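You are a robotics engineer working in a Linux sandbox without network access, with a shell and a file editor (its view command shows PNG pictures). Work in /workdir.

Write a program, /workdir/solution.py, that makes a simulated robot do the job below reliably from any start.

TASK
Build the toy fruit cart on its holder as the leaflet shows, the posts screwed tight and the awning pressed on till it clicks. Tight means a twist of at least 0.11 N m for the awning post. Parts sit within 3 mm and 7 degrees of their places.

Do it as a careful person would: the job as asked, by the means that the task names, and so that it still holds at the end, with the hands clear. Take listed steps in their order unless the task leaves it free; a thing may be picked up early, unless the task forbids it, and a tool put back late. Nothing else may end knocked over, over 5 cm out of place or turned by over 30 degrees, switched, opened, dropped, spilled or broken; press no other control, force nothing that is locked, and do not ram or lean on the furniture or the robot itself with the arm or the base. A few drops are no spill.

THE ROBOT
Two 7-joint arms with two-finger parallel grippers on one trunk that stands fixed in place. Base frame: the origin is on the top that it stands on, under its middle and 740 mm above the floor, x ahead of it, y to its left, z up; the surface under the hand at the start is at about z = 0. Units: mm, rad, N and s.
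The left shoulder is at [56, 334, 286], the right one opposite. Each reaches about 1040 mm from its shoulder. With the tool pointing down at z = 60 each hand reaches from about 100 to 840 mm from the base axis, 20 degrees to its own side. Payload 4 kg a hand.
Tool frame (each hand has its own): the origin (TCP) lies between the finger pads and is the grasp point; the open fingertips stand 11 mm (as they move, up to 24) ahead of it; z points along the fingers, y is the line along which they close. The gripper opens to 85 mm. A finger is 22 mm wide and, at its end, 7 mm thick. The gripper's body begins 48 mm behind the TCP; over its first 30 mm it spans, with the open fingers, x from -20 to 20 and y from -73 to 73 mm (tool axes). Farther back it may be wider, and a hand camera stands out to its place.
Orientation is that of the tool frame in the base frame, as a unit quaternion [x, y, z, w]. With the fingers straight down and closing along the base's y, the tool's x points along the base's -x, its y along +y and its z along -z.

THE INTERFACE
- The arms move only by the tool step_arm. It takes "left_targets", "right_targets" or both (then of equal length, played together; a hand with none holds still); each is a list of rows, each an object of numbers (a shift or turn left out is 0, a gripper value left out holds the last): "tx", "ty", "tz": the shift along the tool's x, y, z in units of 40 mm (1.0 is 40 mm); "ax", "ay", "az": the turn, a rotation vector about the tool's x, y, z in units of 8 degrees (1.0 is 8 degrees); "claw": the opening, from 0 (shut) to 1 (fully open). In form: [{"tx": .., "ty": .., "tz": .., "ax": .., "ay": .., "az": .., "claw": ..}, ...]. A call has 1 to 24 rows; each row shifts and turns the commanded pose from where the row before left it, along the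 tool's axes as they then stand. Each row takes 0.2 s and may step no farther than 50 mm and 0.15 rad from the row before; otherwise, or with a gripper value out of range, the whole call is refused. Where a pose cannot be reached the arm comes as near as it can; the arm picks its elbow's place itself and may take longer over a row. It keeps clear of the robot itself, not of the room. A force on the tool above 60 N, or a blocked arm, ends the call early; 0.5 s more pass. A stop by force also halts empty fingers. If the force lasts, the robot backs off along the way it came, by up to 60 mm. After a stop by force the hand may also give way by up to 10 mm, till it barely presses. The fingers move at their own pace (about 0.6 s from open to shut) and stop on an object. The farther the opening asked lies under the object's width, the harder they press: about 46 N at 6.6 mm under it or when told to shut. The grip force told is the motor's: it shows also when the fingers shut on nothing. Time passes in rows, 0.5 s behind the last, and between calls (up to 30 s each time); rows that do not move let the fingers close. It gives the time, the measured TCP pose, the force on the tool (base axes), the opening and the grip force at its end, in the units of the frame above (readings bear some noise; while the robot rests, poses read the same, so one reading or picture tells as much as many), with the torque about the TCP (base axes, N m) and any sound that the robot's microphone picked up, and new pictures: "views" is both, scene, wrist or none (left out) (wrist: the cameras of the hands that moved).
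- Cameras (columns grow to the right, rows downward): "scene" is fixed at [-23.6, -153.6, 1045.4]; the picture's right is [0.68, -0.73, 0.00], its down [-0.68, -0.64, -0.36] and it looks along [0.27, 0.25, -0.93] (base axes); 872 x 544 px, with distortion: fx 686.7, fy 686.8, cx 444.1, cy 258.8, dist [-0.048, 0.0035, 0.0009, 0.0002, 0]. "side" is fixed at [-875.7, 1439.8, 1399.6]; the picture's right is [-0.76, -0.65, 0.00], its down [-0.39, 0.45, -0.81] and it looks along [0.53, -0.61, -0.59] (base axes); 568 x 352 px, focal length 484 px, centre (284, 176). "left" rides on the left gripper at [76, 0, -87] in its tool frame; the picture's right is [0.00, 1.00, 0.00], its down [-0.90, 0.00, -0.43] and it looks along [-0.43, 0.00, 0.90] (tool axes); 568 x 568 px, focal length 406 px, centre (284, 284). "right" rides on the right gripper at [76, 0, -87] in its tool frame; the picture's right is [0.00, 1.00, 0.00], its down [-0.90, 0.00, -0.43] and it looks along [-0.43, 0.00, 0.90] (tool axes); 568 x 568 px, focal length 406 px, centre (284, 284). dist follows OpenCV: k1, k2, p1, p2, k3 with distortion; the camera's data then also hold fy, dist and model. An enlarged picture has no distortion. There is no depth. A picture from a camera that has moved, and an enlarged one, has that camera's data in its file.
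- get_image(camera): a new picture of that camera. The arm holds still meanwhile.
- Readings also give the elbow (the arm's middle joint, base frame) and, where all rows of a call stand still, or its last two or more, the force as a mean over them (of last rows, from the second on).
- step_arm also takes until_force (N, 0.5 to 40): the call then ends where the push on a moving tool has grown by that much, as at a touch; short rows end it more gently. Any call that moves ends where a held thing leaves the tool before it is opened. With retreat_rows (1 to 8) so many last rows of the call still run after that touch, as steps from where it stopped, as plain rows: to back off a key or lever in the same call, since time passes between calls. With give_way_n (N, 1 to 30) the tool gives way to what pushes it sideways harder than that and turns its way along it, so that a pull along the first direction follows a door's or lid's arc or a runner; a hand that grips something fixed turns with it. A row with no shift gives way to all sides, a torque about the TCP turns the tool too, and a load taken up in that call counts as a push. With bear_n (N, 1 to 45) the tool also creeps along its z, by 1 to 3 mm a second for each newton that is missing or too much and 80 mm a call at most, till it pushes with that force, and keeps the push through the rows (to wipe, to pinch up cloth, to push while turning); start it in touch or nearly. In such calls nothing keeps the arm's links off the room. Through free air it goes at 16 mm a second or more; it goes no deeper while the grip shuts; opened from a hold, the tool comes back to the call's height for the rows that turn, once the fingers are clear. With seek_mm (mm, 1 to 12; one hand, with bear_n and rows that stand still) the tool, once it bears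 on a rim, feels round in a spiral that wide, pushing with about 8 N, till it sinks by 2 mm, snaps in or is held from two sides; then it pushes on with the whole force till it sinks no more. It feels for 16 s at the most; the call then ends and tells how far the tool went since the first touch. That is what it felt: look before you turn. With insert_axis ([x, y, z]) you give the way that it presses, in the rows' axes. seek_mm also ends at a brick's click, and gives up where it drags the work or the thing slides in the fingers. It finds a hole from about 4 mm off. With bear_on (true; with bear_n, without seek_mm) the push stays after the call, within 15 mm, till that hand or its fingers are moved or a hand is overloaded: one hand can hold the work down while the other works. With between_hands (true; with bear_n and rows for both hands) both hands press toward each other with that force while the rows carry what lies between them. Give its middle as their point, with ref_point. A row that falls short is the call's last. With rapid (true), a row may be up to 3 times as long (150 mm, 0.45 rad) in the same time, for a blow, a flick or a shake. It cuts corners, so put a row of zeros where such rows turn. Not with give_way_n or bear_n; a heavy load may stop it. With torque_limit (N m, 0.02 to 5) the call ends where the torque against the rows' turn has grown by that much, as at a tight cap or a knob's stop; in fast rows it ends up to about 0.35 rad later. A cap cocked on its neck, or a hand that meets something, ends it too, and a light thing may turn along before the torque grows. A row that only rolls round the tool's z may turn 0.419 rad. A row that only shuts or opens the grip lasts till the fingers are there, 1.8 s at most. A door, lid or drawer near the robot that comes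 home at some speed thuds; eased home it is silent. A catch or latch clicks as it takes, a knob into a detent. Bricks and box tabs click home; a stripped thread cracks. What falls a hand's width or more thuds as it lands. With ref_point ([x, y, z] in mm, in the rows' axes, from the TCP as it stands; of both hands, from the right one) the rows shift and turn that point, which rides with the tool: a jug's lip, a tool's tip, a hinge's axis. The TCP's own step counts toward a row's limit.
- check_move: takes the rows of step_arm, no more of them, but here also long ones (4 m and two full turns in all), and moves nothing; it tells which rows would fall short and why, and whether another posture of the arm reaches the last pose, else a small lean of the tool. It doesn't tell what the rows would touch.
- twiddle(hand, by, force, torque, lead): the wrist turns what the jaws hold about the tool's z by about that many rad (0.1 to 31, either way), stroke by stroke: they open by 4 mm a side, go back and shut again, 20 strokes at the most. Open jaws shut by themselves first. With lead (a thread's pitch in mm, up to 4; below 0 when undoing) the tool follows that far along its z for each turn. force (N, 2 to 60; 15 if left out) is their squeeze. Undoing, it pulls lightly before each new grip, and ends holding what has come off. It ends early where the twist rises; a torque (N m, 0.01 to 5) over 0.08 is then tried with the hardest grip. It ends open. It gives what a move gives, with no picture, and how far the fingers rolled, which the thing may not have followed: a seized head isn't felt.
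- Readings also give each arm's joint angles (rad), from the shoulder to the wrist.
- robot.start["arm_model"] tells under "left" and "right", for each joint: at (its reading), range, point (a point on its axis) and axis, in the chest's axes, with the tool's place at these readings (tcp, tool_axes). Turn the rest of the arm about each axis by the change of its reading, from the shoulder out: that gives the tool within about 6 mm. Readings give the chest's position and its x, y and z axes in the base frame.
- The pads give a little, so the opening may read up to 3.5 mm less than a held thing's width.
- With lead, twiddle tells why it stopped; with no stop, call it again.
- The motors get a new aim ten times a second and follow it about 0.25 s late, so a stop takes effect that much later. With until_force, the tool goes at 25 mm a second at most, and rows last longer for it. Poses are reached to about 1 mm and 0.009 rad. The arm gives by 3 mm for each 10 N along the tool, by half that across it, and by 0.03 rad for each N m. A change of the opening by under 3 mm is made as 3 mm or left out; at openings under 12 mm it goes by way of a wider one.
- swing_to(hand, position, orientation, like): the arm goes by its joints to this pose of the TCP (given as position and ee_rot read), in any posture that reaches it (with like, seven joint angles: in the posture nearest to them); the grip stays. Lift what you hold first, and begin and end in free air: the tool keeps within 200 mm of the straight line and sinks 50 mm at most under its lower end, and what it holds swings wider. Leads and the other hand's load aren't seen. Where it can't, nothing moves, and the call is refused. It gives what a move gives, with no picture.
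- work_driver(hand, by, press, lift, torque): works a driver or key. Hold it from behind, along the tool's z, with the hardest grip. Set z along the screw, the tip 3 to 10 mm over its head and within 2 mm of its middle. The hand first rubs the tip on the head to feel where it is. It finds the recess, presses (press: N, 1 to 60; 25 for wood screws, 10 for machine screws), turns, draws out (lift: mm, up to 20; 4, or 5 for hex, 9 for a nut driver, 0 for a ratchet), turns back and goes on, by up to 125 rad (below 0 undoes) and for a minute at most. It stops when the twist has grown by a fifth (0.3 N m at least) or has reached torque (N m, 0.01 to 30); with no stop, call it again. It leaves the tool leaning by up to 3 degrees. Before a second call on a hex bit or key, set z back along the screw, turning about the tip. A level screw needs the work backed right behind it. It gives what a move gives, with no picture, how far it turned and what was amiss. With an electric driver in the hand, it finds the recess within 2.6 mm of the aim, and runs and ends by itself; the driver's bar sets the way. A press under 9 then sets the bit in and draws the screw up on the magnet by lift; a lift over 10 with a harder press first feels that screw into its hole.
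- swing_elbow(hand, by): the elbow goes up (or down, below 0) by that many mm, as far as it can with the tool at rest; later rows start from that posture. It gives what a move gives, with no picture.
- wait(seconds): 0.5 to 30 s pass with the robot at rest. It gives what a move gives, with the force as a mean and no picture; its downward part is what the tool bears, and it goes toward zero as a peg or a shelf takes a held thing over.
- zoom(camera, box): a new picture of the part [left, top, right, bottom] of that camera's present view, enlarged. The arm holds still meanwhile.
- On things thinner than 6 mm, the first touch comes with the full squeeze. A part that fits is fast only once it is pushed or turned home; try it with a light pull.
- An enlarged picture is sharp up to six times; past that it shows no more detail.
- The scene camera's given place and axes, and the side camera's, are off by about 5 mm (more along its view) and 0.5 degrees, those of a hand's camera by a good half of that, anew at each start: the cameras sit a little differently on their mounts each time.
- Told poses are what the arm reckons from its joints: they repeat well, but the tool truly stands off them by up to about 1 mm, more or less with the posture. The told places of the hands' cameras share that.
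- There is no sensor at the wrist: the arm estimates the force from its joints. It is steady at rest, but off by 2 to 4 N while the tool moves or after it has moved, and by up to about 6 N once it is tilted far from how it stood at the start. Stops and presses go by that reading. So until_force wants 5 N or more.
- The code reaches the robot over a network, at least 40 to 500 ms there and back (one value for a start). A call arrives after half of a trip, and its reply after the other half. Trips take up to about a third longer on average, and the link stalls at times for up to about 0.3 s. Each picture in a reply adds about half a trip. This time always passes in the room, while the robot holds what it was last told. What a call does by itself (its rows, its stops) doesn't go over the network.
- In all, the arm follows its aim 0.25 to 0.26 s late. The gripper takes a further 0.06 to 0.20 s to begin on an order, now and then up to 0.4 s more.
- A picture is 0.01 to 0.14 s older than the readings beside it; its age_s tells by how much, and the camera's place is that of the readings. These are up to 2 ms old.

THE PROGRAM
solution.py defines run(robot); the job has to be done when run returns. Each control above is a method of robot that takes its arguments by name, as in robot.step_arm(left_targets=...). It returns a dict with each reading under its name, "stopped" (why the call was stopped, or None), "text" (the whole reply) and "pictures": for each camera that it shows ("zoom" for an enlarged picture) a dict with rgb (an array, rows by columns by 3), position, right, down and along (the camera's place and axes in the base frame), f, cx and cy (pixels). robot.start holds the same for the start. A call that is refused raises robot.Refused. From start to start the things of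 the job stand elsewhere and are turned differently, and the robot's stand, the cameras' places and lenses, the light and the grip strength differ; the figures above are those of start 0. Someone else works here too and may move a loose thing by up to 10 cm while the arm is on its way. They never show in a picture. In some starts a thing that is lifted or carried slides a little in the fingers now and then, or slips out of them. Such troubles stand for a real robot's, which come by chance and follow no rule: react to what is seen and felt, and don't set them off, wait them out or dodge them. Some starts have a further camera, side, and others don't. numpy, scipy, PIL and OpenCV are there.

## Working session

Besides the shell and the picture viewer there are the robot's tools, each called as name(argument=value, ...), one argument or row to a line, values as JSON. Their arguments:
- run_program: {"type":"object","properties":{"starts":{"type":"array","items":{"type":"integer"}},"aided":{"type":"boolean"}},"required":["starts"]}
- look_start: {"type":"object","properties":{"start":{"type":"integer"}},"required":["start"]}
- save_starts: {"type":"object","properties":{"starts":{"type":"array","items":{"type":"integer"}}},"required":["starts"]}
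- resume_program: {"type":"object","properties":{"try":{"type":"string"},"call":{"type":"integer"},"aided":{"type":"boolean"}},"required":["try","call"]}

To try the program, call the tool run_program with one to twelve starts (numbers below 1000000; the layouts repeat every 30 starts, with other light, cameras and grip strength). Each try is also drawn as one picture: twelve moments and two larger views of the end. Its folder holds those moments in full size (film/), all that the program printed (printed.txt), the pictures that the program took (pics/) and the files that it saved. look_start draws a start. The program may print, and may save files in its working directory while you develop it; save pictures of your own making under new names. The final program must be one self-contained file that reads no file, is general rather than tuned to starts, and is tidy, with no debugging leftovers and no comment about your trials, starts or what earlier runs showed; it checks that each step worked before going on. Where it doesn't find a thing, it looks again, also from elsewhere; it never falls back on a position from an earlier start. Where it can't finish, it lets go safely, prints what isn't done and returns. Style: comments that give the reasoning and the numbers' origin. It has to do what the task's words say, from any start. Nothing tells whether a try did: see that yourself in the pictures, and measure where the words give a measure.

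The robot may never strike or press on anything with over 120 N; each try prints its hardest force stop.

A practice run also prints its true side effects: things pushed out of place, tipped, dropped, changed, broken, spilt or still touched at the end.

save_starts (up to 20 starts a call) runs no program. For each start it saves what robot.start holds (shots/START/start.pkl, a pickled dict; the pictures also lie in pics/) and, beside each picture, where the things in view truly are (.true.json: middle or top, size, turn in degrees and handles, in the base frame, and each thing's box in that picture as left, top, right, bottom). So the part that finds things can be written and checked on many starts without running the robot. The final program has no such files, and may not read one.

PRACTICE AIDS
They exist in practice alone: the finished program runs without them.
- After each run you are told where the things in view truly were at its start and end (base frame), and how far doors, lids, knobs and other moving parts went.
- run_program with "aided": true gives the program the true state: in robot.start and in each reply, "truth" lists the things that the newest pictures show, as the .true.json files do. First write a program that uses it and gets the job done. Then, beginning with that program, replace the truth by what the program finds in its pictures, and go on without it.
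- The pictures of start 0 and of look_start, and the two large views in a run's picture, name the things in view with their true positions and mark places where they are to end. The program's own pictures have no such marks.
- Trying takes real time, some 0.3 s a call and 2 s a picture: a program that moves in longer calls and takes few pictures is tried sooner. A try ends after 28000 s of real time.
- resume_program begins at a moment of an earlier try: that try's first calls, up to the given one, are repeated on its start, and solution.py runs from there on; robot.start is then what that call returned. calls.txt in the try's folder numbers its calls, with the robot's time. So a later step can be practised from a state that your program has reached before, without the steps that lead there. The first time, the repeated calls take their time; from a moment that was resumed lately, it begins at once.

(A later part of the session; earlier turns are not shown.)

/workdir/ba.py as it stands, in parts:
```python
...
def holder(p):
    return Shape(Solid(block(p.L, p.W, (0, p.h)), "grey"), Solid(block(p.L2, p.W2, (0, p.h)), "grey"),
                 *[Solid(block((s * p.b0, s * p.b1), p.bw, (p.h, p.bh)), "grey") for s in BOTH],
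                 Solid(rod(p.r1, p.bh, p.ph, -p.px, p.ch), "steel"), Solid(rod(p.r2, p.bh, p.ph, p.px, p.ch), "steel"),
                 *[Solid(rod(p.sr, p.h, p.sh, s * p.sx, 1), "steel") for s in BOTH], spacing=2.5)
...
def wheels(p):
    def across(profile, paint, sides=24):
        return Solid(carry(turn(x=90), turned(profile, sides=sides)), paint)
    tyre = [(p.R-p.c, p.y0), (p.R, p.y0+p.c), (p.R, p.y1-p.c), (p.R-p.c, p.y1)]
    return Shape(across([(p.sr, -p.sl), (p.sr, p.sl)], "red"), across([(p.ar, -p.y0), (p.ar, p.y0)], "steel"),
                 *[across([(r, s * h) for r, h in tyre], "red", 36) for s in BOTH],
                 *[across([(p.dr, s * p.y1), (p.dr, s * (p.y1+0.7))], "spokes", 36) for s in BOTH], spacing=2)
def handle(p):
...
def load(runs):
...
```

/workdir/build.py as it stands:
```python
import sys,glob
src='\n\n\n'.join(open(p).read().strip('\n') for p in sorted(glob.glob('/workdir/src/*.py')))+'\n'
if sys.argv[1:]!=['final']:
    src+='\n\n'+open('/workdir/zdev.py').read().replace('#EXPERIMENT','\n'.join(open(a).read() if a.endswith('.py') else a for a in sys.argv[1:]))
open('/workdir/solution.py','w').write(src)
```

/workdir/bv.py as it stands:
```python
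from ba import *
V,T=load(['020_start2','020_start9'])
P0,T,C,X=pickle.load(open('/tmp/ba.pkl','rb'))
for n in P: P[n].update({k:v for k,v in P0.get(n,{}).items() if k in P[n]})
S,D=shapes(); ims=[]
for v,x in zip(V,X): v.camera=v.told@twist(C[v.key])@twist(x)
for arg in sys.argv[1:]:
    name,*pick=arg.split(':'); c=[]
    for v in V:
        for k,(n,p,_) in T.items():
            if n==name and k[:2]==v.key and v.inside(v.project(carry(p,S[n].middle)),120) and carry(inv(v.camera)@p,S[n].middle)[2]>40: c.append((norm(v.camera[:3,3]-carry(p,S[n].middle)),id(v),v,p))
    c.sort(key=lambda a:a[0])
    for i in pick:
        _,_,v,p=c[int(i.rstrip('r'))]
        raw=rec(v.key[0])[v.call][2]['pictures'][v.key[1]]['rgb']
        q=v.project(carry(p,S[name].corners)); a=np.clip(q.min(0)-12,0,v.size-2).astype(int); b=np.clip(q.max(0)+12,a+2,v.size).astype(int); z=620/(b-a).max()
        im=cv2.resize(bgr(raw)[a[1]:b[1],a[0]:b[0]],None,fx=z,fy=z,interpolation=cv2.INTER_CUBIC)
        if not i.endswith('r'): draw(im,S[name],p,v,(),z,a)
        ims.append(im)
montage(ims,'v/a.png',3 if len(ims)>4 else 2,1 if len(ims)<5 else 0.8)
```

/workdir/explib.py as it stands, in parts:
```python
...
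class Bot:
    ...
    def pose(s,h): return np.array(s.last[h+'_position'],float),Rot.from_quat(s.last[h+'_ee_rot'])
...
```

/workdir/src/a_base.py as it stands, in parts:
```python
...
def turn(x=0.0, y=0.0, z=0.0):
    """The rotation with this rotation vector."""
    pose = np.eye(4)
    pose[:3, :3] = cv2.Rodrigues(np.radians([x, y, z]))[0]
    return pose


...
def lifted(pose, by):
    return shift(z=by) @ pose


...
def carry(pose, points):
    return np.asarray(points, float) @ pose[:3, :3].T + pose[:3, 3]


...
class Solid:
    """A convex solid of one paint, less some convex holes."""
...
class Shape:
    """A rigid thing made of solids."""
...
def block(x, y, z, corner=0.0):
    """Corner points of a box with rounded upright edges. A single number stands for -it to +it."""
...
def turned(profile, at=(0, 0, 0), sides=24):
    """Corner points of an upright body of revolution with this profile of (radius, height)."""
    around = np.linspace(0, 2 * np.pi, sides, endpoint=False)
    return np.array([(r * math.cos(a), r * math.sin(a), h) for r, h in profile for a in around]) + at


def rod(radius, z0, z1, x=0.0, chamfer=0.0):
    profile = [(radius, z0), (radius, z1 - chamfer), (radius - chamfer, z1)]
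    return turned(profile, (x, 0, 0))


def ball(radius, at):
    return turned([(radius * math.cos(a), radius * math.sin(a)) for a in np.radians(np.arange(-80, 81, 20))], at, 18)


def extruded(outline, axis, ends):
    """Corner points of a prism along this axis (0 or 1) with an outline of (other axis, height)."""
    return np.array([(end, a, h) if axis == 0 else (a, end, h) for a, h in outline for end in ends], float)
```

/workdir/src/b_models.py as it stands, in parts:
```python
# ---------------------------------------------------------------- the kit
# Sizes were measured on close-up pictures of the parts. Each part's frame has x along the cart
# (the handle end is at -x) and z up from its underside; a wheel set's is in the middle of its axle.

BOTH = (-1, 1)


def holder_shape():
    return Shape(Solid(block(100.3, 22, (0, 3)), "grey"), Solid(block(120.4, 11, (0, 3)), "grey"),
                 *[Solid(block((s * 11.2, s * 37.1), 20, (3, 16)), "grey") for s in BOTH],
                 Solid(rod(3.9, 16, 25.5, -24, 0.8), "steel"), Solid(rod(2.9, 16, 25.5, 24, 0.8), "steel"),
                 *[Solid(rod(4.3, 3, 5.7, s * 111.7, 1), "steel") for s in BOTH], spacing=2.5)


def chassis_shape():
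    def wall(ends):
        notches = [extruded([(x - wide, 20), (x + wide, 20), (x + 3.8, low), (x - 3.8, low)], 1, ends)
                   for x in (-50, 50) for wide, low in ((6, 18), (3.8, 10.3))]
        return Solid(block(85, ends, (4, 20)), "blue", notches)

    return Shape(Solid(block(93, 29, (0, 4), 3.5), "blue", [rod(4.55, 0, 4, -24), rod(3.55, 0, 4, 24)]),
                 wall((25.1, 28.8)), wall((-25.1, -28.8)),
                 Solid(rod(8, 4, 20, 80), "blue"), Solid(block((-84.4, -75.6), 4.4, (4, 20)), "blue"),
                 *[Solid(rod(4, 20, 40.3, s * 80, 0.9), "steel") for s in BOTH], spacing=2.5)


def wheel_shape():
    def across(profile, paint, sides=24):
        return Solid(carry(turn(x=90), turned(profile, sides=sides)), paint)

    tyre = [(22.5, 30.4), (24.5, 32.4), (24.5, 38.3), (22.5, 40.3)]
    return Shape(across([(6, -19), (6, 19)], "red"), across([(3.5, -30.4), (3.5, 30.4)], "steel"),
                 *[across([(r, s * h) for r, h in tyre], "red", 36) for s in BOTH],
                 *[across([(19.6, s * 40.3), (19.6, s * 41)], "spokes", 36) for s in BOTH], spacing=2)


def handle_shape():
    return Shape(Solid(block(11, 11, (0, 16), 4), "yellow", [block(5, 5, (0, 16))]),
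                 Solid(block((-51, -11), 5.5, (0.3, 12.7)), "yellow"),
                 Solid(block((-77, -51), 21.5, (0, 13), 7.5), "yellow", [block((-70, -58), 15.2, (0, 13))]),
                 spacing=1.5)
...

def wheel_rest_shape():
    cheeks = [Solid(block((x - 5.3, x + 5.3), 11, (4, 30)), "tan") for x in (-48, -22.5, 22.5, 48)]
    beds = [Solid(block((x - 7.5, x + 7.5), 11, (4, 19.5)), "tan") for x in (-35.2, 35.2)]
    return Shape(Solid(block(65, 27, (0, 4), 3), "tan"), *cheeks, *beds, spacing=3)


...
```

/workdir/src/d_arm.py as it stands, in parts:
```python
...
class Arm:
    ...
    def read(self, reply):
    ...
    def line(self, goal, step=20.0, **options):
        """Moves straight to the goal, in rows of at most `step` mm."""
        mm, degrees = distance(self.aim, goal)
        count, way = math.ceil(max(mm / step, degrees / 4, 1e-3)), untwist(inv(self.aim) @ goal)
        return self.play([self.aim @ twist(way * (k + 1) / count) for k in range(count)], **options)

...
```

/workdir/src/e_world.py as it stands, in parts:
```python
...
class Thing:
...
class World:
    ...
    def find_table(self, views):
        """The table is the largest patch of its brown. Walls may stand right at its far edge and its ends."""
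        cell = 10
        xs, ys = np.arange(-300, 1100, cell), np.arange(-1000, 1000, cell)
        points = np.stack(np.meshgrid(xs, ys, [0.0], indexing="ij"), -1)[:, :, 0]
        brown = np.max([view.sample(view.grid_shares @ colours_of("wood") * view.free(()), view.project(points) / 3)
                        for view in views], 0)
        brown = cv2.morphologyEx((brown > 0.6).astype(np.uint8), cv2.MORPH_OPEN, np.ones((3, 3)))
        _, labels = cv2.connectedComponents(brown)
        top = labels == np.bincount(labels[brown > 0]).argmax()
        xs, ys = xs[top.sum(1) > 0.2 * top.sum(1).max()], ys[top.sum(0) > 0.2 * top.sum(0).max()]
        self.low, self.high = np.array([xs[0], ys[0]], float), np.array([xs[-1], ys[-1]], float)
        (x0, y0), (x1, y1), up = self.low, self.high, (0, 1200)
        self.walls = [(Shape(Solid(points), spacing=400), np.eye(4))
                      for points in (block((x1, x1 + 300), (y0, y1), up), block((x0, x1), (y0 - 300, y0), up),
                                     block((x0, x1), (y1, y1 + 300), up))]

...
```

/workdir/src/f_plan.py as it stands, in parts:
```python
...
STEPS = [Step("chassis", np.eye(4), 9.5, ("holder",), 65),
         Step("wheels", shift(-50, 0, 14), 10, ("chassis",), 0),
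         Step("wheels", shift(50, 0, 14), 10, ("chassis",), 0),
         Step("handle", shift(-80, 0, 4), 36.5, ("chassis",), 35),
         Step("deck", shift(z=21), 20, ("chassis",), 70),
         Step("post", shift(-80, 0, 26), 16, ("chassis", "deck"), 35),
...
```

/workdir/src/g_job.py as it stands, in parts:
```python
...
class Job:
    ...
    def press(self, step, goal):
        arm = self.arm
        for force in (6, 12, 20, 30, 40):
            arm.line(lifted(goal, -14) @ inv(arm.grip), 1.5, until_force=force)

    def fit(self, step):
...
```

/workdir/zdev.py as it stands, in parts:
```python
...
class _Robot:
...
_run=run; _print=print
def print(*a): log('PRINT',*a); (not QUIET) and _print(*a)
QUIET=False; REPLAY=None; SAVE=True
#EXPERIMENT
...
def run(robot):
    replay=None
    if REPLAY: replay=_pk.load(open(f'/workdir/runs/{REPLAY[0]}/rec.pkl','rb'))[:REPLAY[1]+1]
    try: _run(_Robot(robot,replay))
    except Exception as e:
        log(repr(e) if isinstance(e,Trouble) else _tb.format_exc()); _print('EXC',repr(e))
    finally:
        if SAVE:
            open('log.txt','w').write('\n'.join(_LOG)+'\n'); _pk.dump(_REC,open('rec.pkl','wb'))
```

View /workdir/v/a.png

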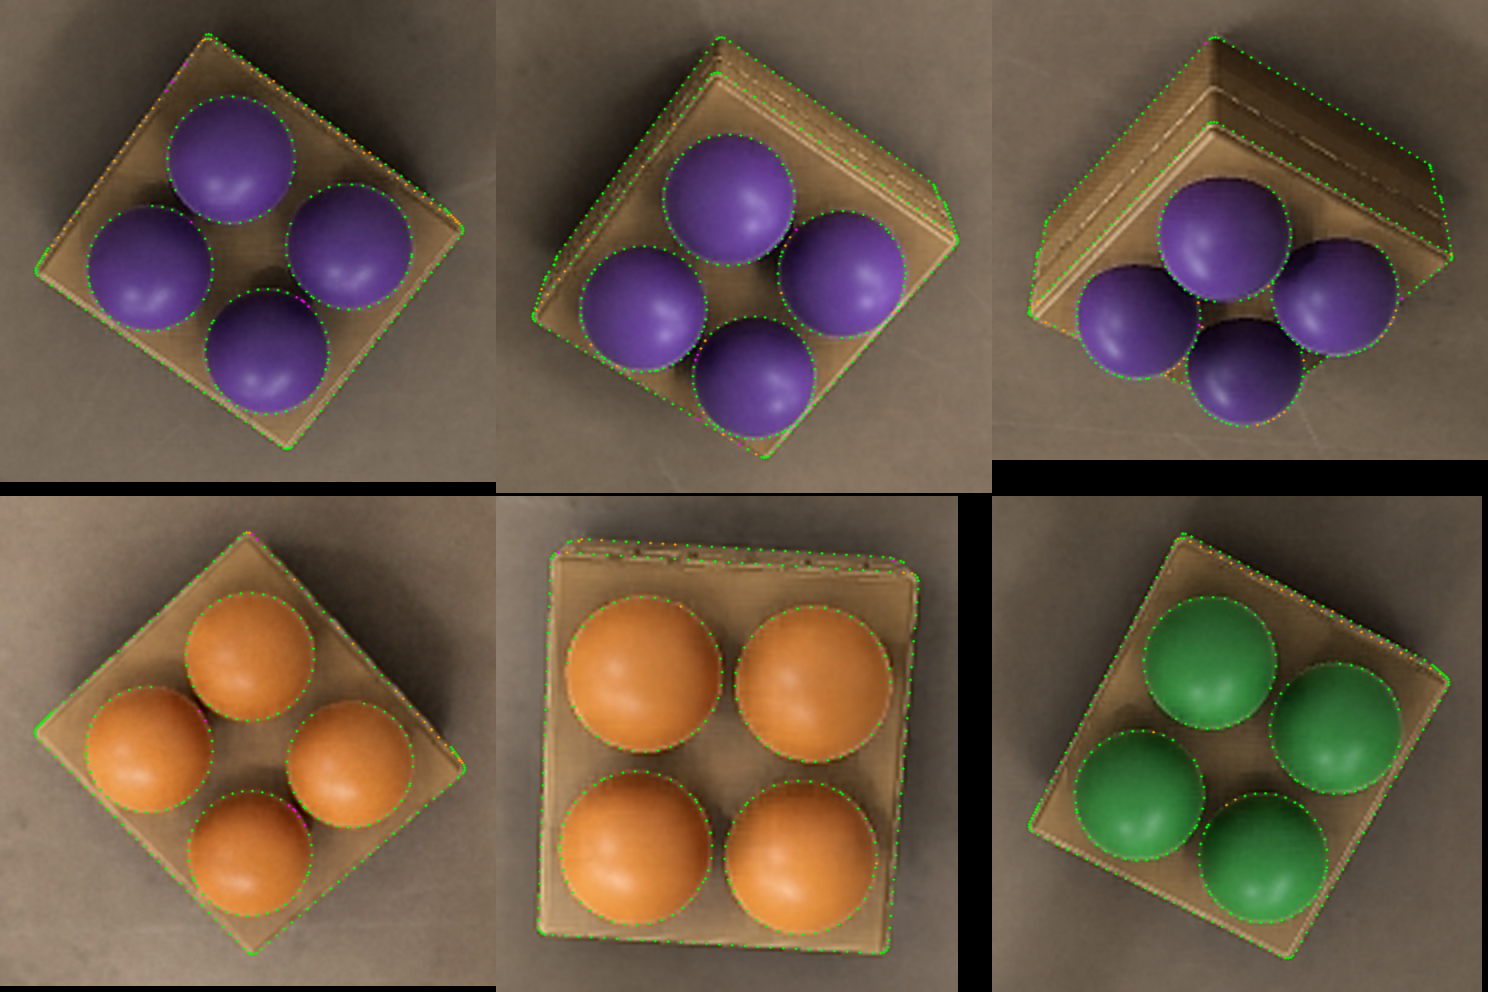

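```bash
cd /workdir && python3 bv.py sign:0:2 wheels:0:2 holder:0 handle:2
```

```text
(no output)
```

View /workdir/v/a.png

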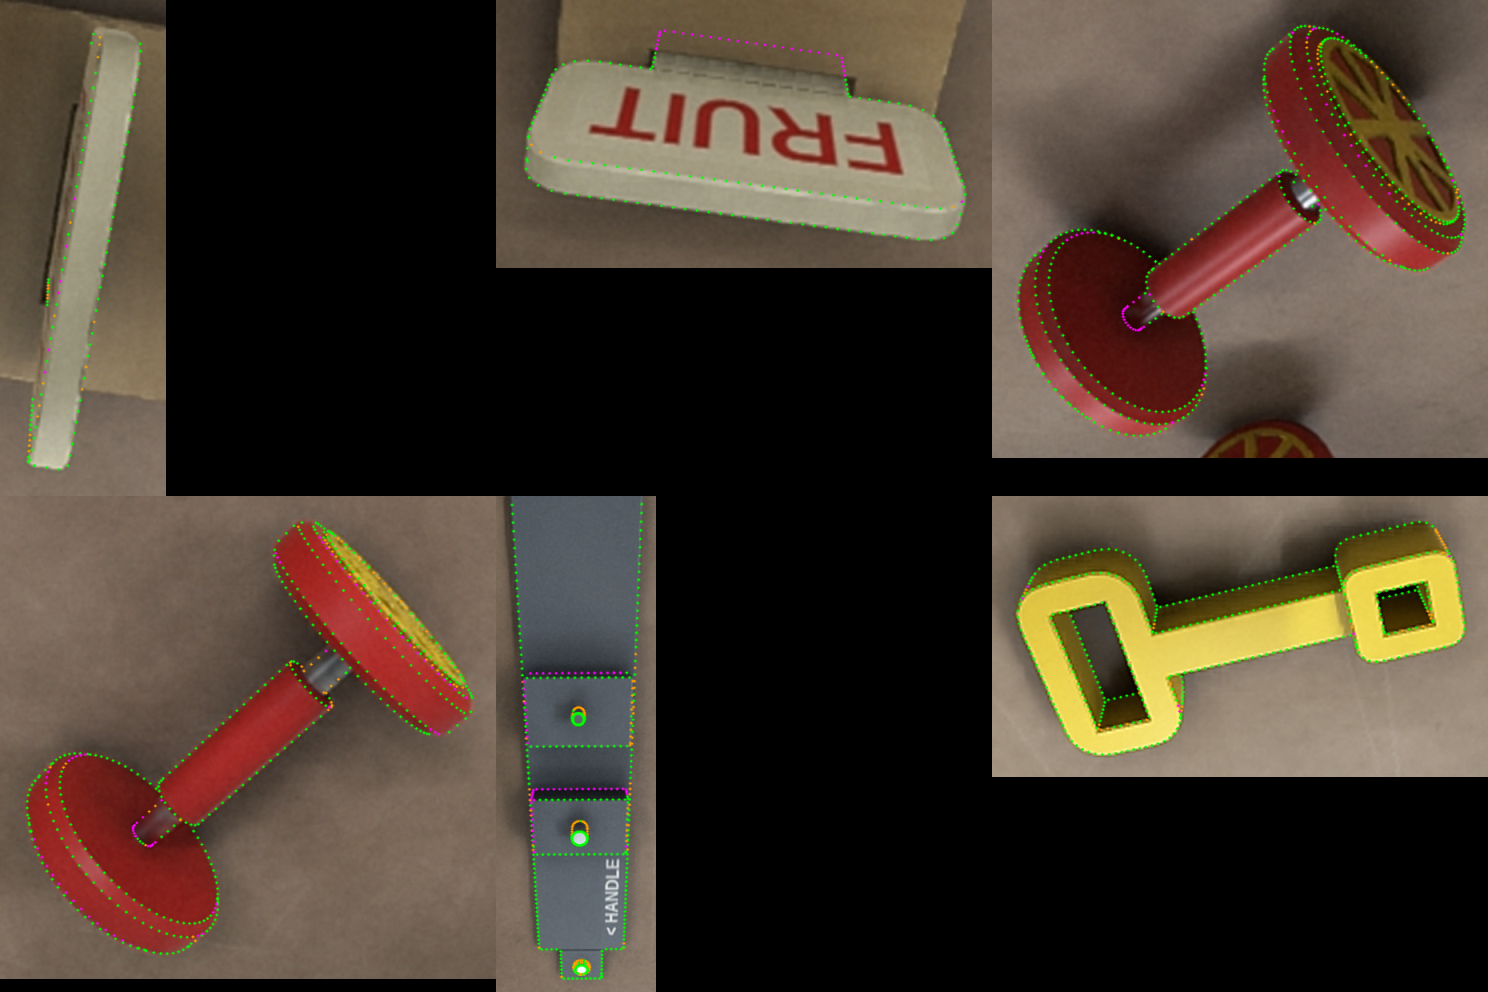

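```bash
cd /workdir && sed -i 's/(p.dr, s \* (p.y1+0.7))/(p.dr, s * (p.y1+0.2))/; s/rod(p.r1, p.bh, p.ph, -p.px, p.ch), "steel"), Solid(rod(p.r2, p.bh, p.ph, p.px, p.ch)/rod(p.r1+.7, p.bh, p.ph, -p.px, .7), "steel"), Solid(rod(p.r2+.7, p.bh, p.ph, p.px, .7)/' ba.py && python3 ba.py 4 | cut -c1-400 | tail -13 | head -11; python3 bv.py holder:0r:0 chassis:0:3
```

```text
1 {'holder': [0.86, 0.3], 'handle': [0.94, 0.51], 'deck': [0.9, 0.33], 'purple': [0.75, 0.42], 'awning': [0.91, 0.62], 'green': [0.88, 0.48], 'post': [0.99, 0.43], 'orange': [0.81, 0.43], 'wheels': [0.76, 0.35], 'chassis': [0.89, 0.33], 'sign': [0.74, 0.38]}
{('020_start2', 'left'): array([ 4.84, -1.05, -1.64,  0.05, -0.09, -0.19]), ('020_start9', 'right'): array([-0.46,  2.57, -1.18, -0.07,  0.  , -0.17]), ('020_start2', 'right'): array([-1.01, -3.02, -0.43,  0.19,  0.04,  0.08]), ('020_start9', 'left'): array([ 1.17,  1.  ,  2.11, -0.  , -0.02,  0.26])}
holder L=99.64 W=21.61 h=4.06 L2=119.63 W2=10.63 b0=11.20 b1=36.83 bw=19.74 bh=15.68 r1=3.02 r2=2.00 ph=24.99 px=23.99 ch=0.10? sr=4.14 sh=6.63 sx=111.07
chassis wh=20.48 n=4.13 nx=50.03 n2=5.86 nl2=17.36? nl=10.52 wl=84.93 h=4.34 L=93.07 W=28.99 c=4.13? r1=4.60 r2=3.62 px=24.02 w0=25.28 w1=28.82 br=8.02 bh=20.89 sx=80.08 sq=4.47 sr=3.93 sh=40.58 ch=0.96
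wheels R=24.92 c=2.05 y0=31.00 y1=41.14 sr=6.19 sl=19.29 ar=2.93 dr=20.16
handle e=10.94 eh=14.75 ec=3.96 q=4.92 g0=51.10 bw=5.44 b0=0.14 b1=11.28 g1=76.98 gw=21.96 gh=11.26 gc=8.00 o1=70.06 o0=58.06 ow=15.02
deck pl=20.82 pw=22.82 h=4.15 H=8.96 px=43.99 L=92.91 W=28.96 c=4.04 r=4.62 hx=80.02 rl=67.90 rw=25.96
post r0=10.81 h0=16.28? r1=8.04 h1=98.38? r2=3.79 h2=108.36? ch=0.74
punnet l0=19.92 w0=21.97 h0=7.00 l1=20.42 w1=22.40 h1=17.94 r=8.62 bx=9.26 by=9.96 bz=21.54
awning L=92.91 rw=11.87 r0=14.34? r1=20.81? r=4.46 hx=79.83 bl=34.87 bw=9.89 H=34.50? bc=2.95? sl=15.52? sw=2.93 W=45.05 e=6.85? v=-0.01?
sign L=28.83 h=13.89? H=41.08? c=5.24 t=15.01
```

View /workdir/v/a.png

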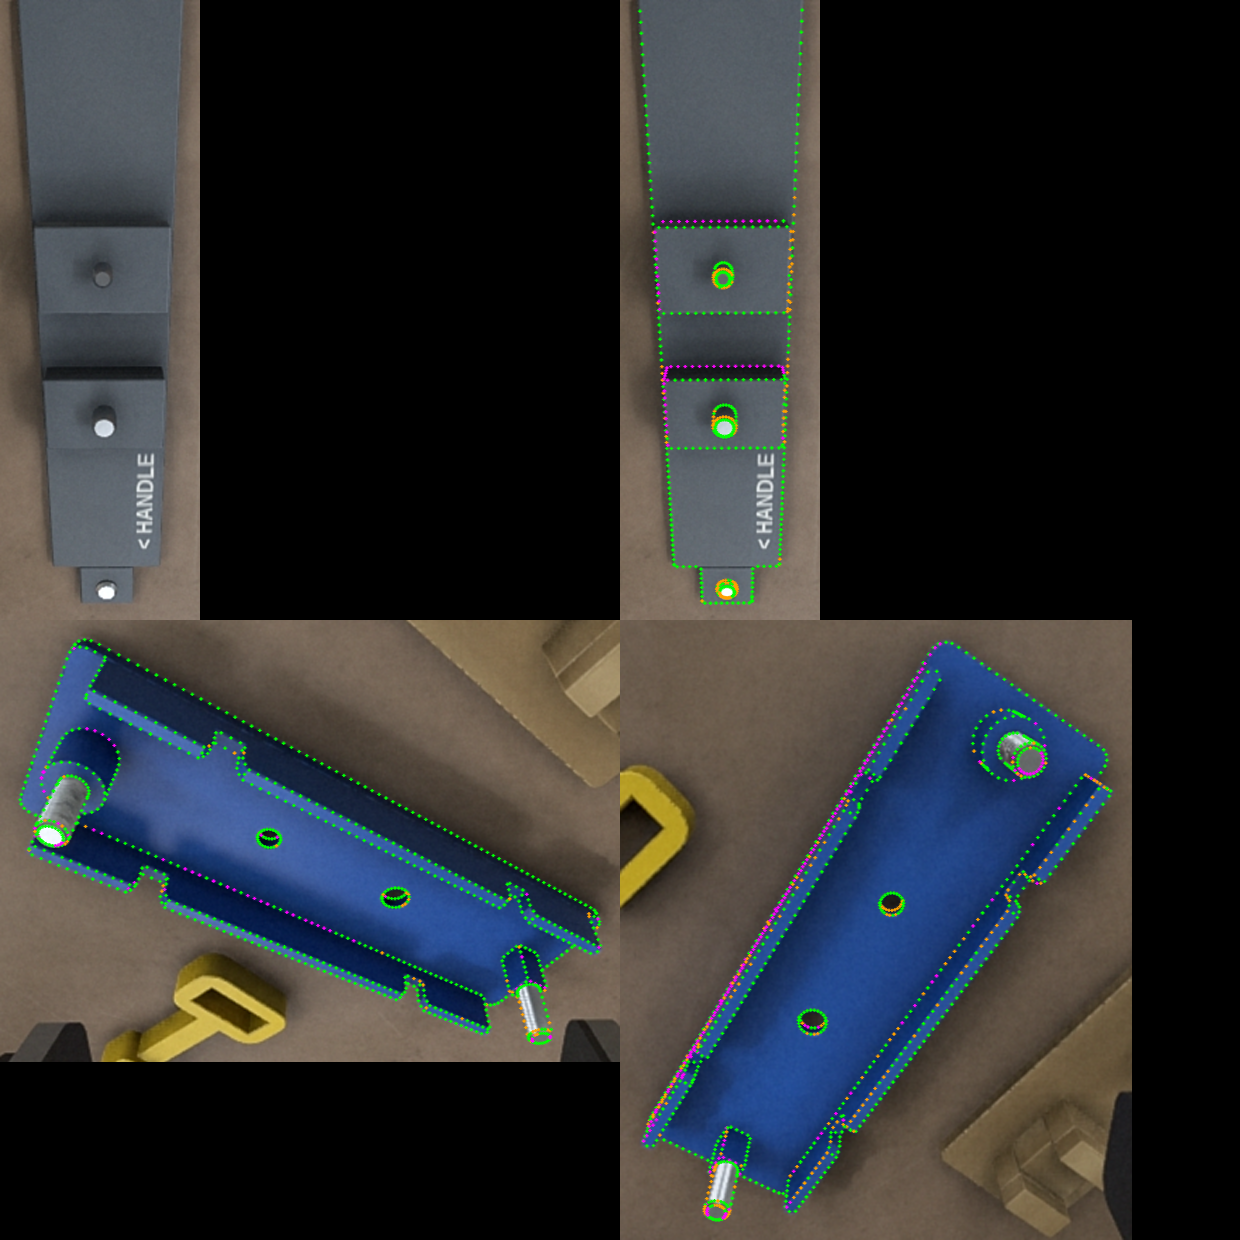

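```bash
cd /workdir && python3 - <<'E'
p='src/b_models.py'; s=open(p).read()
a=s.index("# ---------------------------------------------------------------- the kit"); b=s.index("def wheel_rest_shape")
s=s[:a]+'''# ---------------------------------------------------------------- the kit
# Sizes were fitted to close-up pictures of the parts; as the edges are bevelled, heights come out
# up to a millimetre short. Each part's frame has x along the cart (the handle end is at -x) and
# z up from its underside; a wheel set's is in the middle of its axle.

BOTH = (-1, 1)


def holder_shape():
    return Shape(Solid(block(99.6, 21.6, (0, 4)), "grey"), Solid(block(119.6, 10.6, (0, 4)), "grey"),
                 *[Solid(block((s * 11.2, s * 36.8), 19.8, (4, 15.6)), "grey") for s in BOTH],
                 Solid(rod(3.1, 15.6, 25, -24), "steel"), Solid(rod(2.1, 15.6, 25, 24), "steel"),
                 *[Solid(rod(4.1, 4, 6.6, s * 111.1, 1), "steel") for s in BOTH], spacing=2.5)


def chassis_shape():
    def wall(ends):
        notches = [extruded([(x - wide, 20.5), (x + wide, 20.5), (x + 4.1, low), (x - 4.1, low)], 1, ends)
                   for x in (-50, 50) for wide, low in ((5.9, 17.4), (4.1, 10.5))]
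        return Solid(block(84.9, ends, (4.3, 20.5)), "blue", notches)

    return Shape(Solid(block(93.1, 29, (0, 4.3), 4.1), "blue", [rod(4.6, 0, 4.3, -24), rod(3.6, 0, 4.3, 24)]),
                 wall((25.3, 28.8)), wall((-25.3, -28.8)),
                 Solid(rod(8, 4.3, 20.8, 80), "blue"), Solid(block((-84.5, -75.5), 4.5, (4.3, 20.8)), "blue"),
                 *[Solid(rod(3.9, 20.8, 40.6, s * 80, 1), "steel") for s in BOTH], spacing=2.5)


def wheel_shape():
    def across(profile, paint, sides=24):
        return Solid(carry(turn(x=90), turned(profile, sides=sides)), paint)

    tyre = [(22.9, 31), (24.9, 33), (24.9, 39.1), (22.9, 41.1)]
    return Shape(across([(6.2, -19.3), (6.2, 19.3)], "red"), across([(2.9, -31), (2.9, 31)], "steel"),
                 *[across([(r, s * h) for r, h in tyre], "red", 36) for s in BOTH],
                 *[across([(20.2, s * 41.1), (20.2, s * 41.3)], "spokes", 36) for s in BOTH], spacing=2)


def handle_shape():
    return Shape(Solid(block(10.9, 10.9, (0, 14.8), 4), "yellow", [block(4.9, 4.9, (0, 14.8))]),
                 Solid(block((-51.1, -10.9), 5.45, (0, 11.3)), "yellow"),
                 Solid(block((-77, -51.1), 22, (0, 11.3), 8), "yellow", [block((-70, -58), 15, (0, 11.3))]),
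                 spacing=1.5)


def deck_shape():
    pockets = [block((x - 20.8, x + 20.8), 22.8, (4.2, 9)) for x in (-44, 0, 44)]
    return Shape(Solid(block(92.9, 29, (0, 4.2), 4), "white", [rod(4.6, 0, 4.2, s * 80) for s in BOTH]),
                 Solid(block(67.9, 26, (4.2, 9)), "white", pockets), spacing=2.5)


def post_shape():
    return Shape(Solid(rod(10.8, 0, 16.6), "yellow"), Solid(rod(8, 16.6, 98.8), "yellow"),
                 Solid(rod(3.8, 98.8, 108.8, 0, 0.7), "yellow"), spacing=2)


def punnet_shape(fruit):
    return Shape(Solid(block(19.9, 22, (0, 7), 1), "crate"), Solid(block(20.4, 22.4, (7, 18), 1), "crate"),
                 *[Solid(ball(8.6, (a * 9.25, b * 10, 21.5)), fruit) for a in BOTH for b in BOTH], spacing=1.5)


def awning_shape():
    solids = [Solid(block(92.9, 11.9, (14.3, 20.8)), "red", [rod(4.5, 14.3, 20.8, s * 79.9) for s in BOTH]),
              Solid(block(34.9, 9.9, (20.8, 34.4), 3), "red", [block(15.5, 2.9, (20.8, 34.4))])]
    cuts = np.linspace(-92.9, 92.9, 10)
    for s in BOTH:
        slope = [(s * 11.9, 20.8), (s * 45, 6.8), (s * 45, 3.8), (s * 11.9, 17.8)]
        for k in range(9):
            paint = "white" if k % 2 else "red"
            solids += [Solid(extruded(slope, 0, cuts[k:k + 2]), paint),
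                       Solid(block(cuts[k:k + 2], (s * 42.5, s * 45), (0, 5.8)), paint)]
    return Shape(*solids, spacing=2.5)


def sign_shape():
    return Shape(Solid(carry(turn(x=90), block(28.8, (13.9, 41.1), 2.5, 5.2)), "cream"),
                 Solid(block(15, 2.5, (0, 13.9)), "cream"), spacing=1.5)


'''+s[b:]
open(p,'w').write(s)
E
python3 build.py "REPLAY=('018_start2',174)" QUIET=True
```

```text
(no output)
```

resume_program(
  try="018_start2",
  call=174,
)

```text
start 2: the program ran to its end; ended at 750 s after 0 calls; force stops 0; side effects: none; picture: runs/021_start2/film.png
truly, at the start (base frame, mm): cart chassis middle [207.0, 241.0, 21.0], turned 76.0 degrees; wheel set middle [335.0, 215.0, 25.0], turned -50.0 degrees; wheel set middle [320.0, 361.0, 25.0], turned -65.0 degrees; pull handle middle [251.0, -96.0, 8.0], turned -160.0 degrees; cart deck middle [441.0, 9.0, 5.0], turned -82.0 degrees; purple fruit punnet middle [539.0, -305.0, 15.0], turned -78.0 degrees; orange fruit punnet middle [171.0, -1.0, 15.0], turned 112.0 degrees; green fruit punnet middle [381.0, -412.0, 15.0], turned -176.0 degrees; fruit sign middle [453.0, 189.0, 25.0], turned -100.0 degrees; awning post middle [307.0, -300.0, 55.0], turned -94.0 degrees; awning post middle [374.0, -287.0, 55.0], turned -62.0 degrees; striped awning middle [566.0, -177.0, 18.0], turned -15.0 degrees; leaflet middle [615.0, 126.0, 133.0], turned -89.0 degrees; sign rest middle [453.0, 189.0, 7.0], turned -100.0 degrees; wheel rest middle [425.0, 330.0, 15.0], turned -90.0 degrees
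truly, at the end (base frame, mm): cart chassis middle [345.0, 30.0, 37.0], turned -90.0 degrees; wheel set middle [344.0, 80.0, 30.0], turned -90.0 degrees; wheel set middle [343.0, -20.0, 30.0], turned -90.0 degrees; pull handle middle [345.0, 143.0, 28.0], turned -92.0 degrees; cart deck middle [345.0, 30.0, 42.0], turned -90.0 degrees; purple fruit punnet middle [539.0, -305.0, 15.0], turned -78.0 degrees; orange fruit punnet middle [171.0, -1.0, 15.0], turned 112.0 degrees; green fruit punnet middle [381.0, -412.0, 15.0], turned -176.0 degrees; fruit sign middle [453.0, 189.0, 25.0], turned -100.0 degrees; awning post middle [344.0, -50.0, 97.0], turned 162.0 degrees; awning post middle [345.0, 110.0, 97.0], turned -145.0 degrees; striped awning middle [566.0, -177.0, 18.0], turned -15.0 degrees; sign rest middle [453.0, 189.0, 7.0], turned -100.0 degrees; leaflet middle [615.0, 126.0, 133.0], turned -89.0 degrees; wheel rest middle [425.0, 330.0, 15.0], turned -90.0 degrees
EXC Trouble('the fingers met something on their way to the wheels')
```

```bash
cd /workdir && python3 - <<'E'
s=open('zdev.py').read()
s=s.replace("QUIET=False; REPLAY=None; SAVE=True","""QUIET=True; REPLAY=None; SAVE=True; SNAP=None; _SNAPS={}
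def _snap(job):
    w=job.world
    return dict(things=[(t.name,t.pose.copy(),{k:v for k,v in t.__dict__.items() if k not in('name','pose','shape')}) for t in w.things],low=w.low,high=w.high,cart=job.cart.copy(),arm=job.arm and job.arm.name,corr=[a.correction for a in job.arms],aims=[a.aim for a in job.arms])
def _restore(job,d):
    w=job.world
    for n,p,e in d['things']: t=Thing(n,p); t.__dict__.update(e); w.things.append(t)
    w.fence(d['low'],d['high']); job.cart=d['cart']
    for a,c in zip(job.arms,d['corr']):
        a.correction=c
        if a.name==d['arm']: job.arm=a
_fit=Job.fit
def _fit2(self,step,*a):
    _SNAPS[len(_REC)-1+(SNAP[1] if SNAP else 0)]=dict(_snap(self),step=[s is step for s in STEPS].index(True)); return _fit(self,step,*a)
Job.fit=_fit2""")
s=s.replace("""    try: _run(_Robot(robot,replay))""","""    try:
        if SNAP:
            d=_pk.load(open(f'/workdir/runs/{SNAP[0]}/snaps.pkl','rb'))[SNAP[1]]
            if 'arm_model' not in robot.start: robot.start['arm_model']=_pk.load(open(f'/workdir/runs/{SNAP[0]}/rec.pkl','rb'))[0][2]['arm_model']
            job=Job(_Robot(robot,replay)); _restore(job,d)
            for step in STEPS[d['step']:]: job.fit(step)
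        else: _run(_Robot(robot,replay))""")
s=s.replace("_pk.dump(_REC,open('rec.pkl','wb'))","_pk.dump(_REC,open('rec.pkl','wb')); _pk.dump(_SNAPS,open('snaps.pkl','wb'))")
open('zdev.py','w').write(s)
p='src/e_world.py'; s=open(p).read()
s=s.replace("""        self.low, self.high = np.array([xs[0], ys[0]], float), np.array([xs[-1], ys[-1]], float)
        (x0, y0), (x1, y1), up = self.low, self.high, (0, 1200)""","""        self.fence(np.array([xs[0], ys[0]], float), np.array([xs[-1], ys[-1]], float))

    def fence(self, low, high):
        self.low, self.high = low, high
        (x0, y0), (x1, y1), up = low, high, (0, 1200)""")
open(p,'w').write(s)
p='src/g_job.py'; s=open(p).read()
s=s.replace("""        for force in (6, 12, 20, 30, 40):
            arm.line(lifted(goal, -14) @ inv(arm.grip), 1.5, until_force=force)""","""        for force in (6, 8, 8, 8, 8, 8):
            arm.line(lifted(goal, -14) @ inv(arm.grip), 1.5, until_force=force)
            if arm.force[2] > 35:
                break
        arm.line(lifted(arm.pose, 0.3 * arm.force[2]))""")
open(p,'w').write(s)
E
python3 build.py
```

```text
(no output)
```

run_program(
  starts=[2,11],
)

```text
start 2: the program ran to its end; ended at 320 s after 102 calls; force stops 0; side effects: cart handle is still touched; picture: runs/022_start2/film.png
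truly, at the start (base frame, mm): cart chassis middle [207.0, 241.0, 21.0], turned 76.0 degrees; wheel set middle [335.0, 215.0, 25.0], turned -50.0 degrees; wheel set middle [320.0, 361.0, 25.0], turned -65.0 degrees; pull handle middle [251.0, -96.0, 8.0], turned -160.0 degrees; cart deck middle [441.0, 9.0, 5.0], turned -82.0 degrees; purple fruit punnet middle [539.0, -305.0, 15.0], turned -78.0 degrees; orange fruit punnet middle [171.0, -1.0, 15.0], turned 112.0 degrees; green fruit punnet middle [381.0, -412.0, 15.0], turned -176.0 degrees; fruit sign middle [453.0, 189.0, 25.0], turned -100.0 degrees; awning post middle [307.0, -300.0, 55.0], turned -94.0 degrees; awning post middle [374.0, -287.0, 55.0], turned -62.0 degrees; striped awning middle [566.0, -177.0, 18.0], turned -15.0 degrees; leaflet middle [615.0, 126.0, 133.0], turned -89.0 degrees; sign rest middle [453.0, 189.0, 7.0], turned -100.0 degrees; wheel rest middle [425.0, 330.0, 15.0], turned -90.0 degrees
truly, at the end (base frame, mm): cart chassis middle [345.0, 31.0, 38.0], turned -90.0 degrees; wheel set middle [345.0, 80.0, 30.0], turned -90.0 degrees; wheel set middle [345.0, -19.0, 35.0], turned -90.0 degrees; pull handle middle [345.0, 143.0, 42.0], turned -89.0 degrees; cart deck middle [441.0, 9.0, 5.0], turned -82.0 degrees; purple fruit punnet middle [539.0, -305.0, 15.0], turned -78.0 degrees; orange fruit punnet middle [171.0, -1.0, 15.0], turned 112.0 degrees; green fruit punnet middle [381.0, -412.0, 15.0], turned -176.0 degrees; fruit sign middle [453.0, 189.0, 25.0], turned -100.0 degrees; awning post middle [307.0, -300.0, 55.0], turned -94.0 degrees; awning post middle [374.0, -287.0, 55.0], turned -62.0 degrees; striped awning middle [566.0, -177.0, 18.0], turned -15.0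 degrees; sign rest middle [453.0, 189.0, 7.0], turned -100.0 degrees; wheel rest middle [425.0, 330.0, 15.0], turned -90.0 degrees; leaflet middle [615.0, 126.0, 133.0], turned -89.0 degrees
EXC Trouble('the handle does not go in')

start 11: the program ran to its end; ended at 205 s after 67 calls; force stops 0; side effects: none; picture: runs/022_start11/film.png
truly, at the start (base frame, mm): cart chassis middle [326.0, 308.0, 21.0], turned -99.0 degrees; wheel set middle [182.0, 360.0, 25.0], turned -127.0 degrees; wheel set middle [455.0, 301.0, 26.0], turned -76.0 degrees; pull handle middle [187.0, 13.0, 8.0], turned -28.0 degrees; cart deck middle [465.0, 10.0, 5.0], turned -92.0 degrees; purple fruit punnet middle [570.0, -137.0, 15.0], turned -116.0 degrees; orange fruit punnet middle [399.0, -216.0, 15.0], turned 155.0 degrees; green fruit punnet middle [290.0, -129.0, 15.0], turned -58.0 degrees; fruit sign middle [458.0, 217.0, 25.0], turned -86.0 degrees; awning post middle [304.0, -229.0, 55.0], turned -83.0 degrees; awning post middle [416.0, -280.0, 55.0], turned -57.0 degrees; striped awning middle [560.0, -339.0, 18.0], turned -24.0 degrees; leaflet middle [617.0, 155.0, 133.0], turned -90.0 degrees; sign rest middle [458.0, 217.0, 7.0], turned -86.0 degrees; wheel rest middle [447.0, 336.0, 15.0], turned -76.0 degrees
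truly, at the end (base frame, mm): cart chassis middle [345.0, 29.0, 37.0], turned -90.0 degrees; wheel set middle [182.0, 360.0, 25.0], turned -127.0 degrees; wheel set middle [346.0, 79.0, 30.0], turned 90.0 degrees; pull handle middle [187.0, 13.0, 8.0], turned -28.0 degrees; cart deck middle [465.0, 10.0, 5.0], turned -92.0 degrees; purple fruit punnet middle [570.0, -137.0, 15.0], turned -116.0 degrees; orange fruit punnet middle [399.0, -216.0, 15.0], turned 155.0 degrees; green fruit punnet middle [290.0, -129.0, 15.0], turned -58.0 degrees; fruit sign middle [458.0, 217.0, 25.0], turned -86.0 degrees; awning post middle [304.0, -229.0, 55.0], turned -83.0 degrees; awning post middle [416.0, -280.0, 55.0], turned -57.0 degrees; striped awning middle [560.0, -339.0, 18.0], turned -24.0 degrees
EXC Trouble('no clear way for the hand')
```

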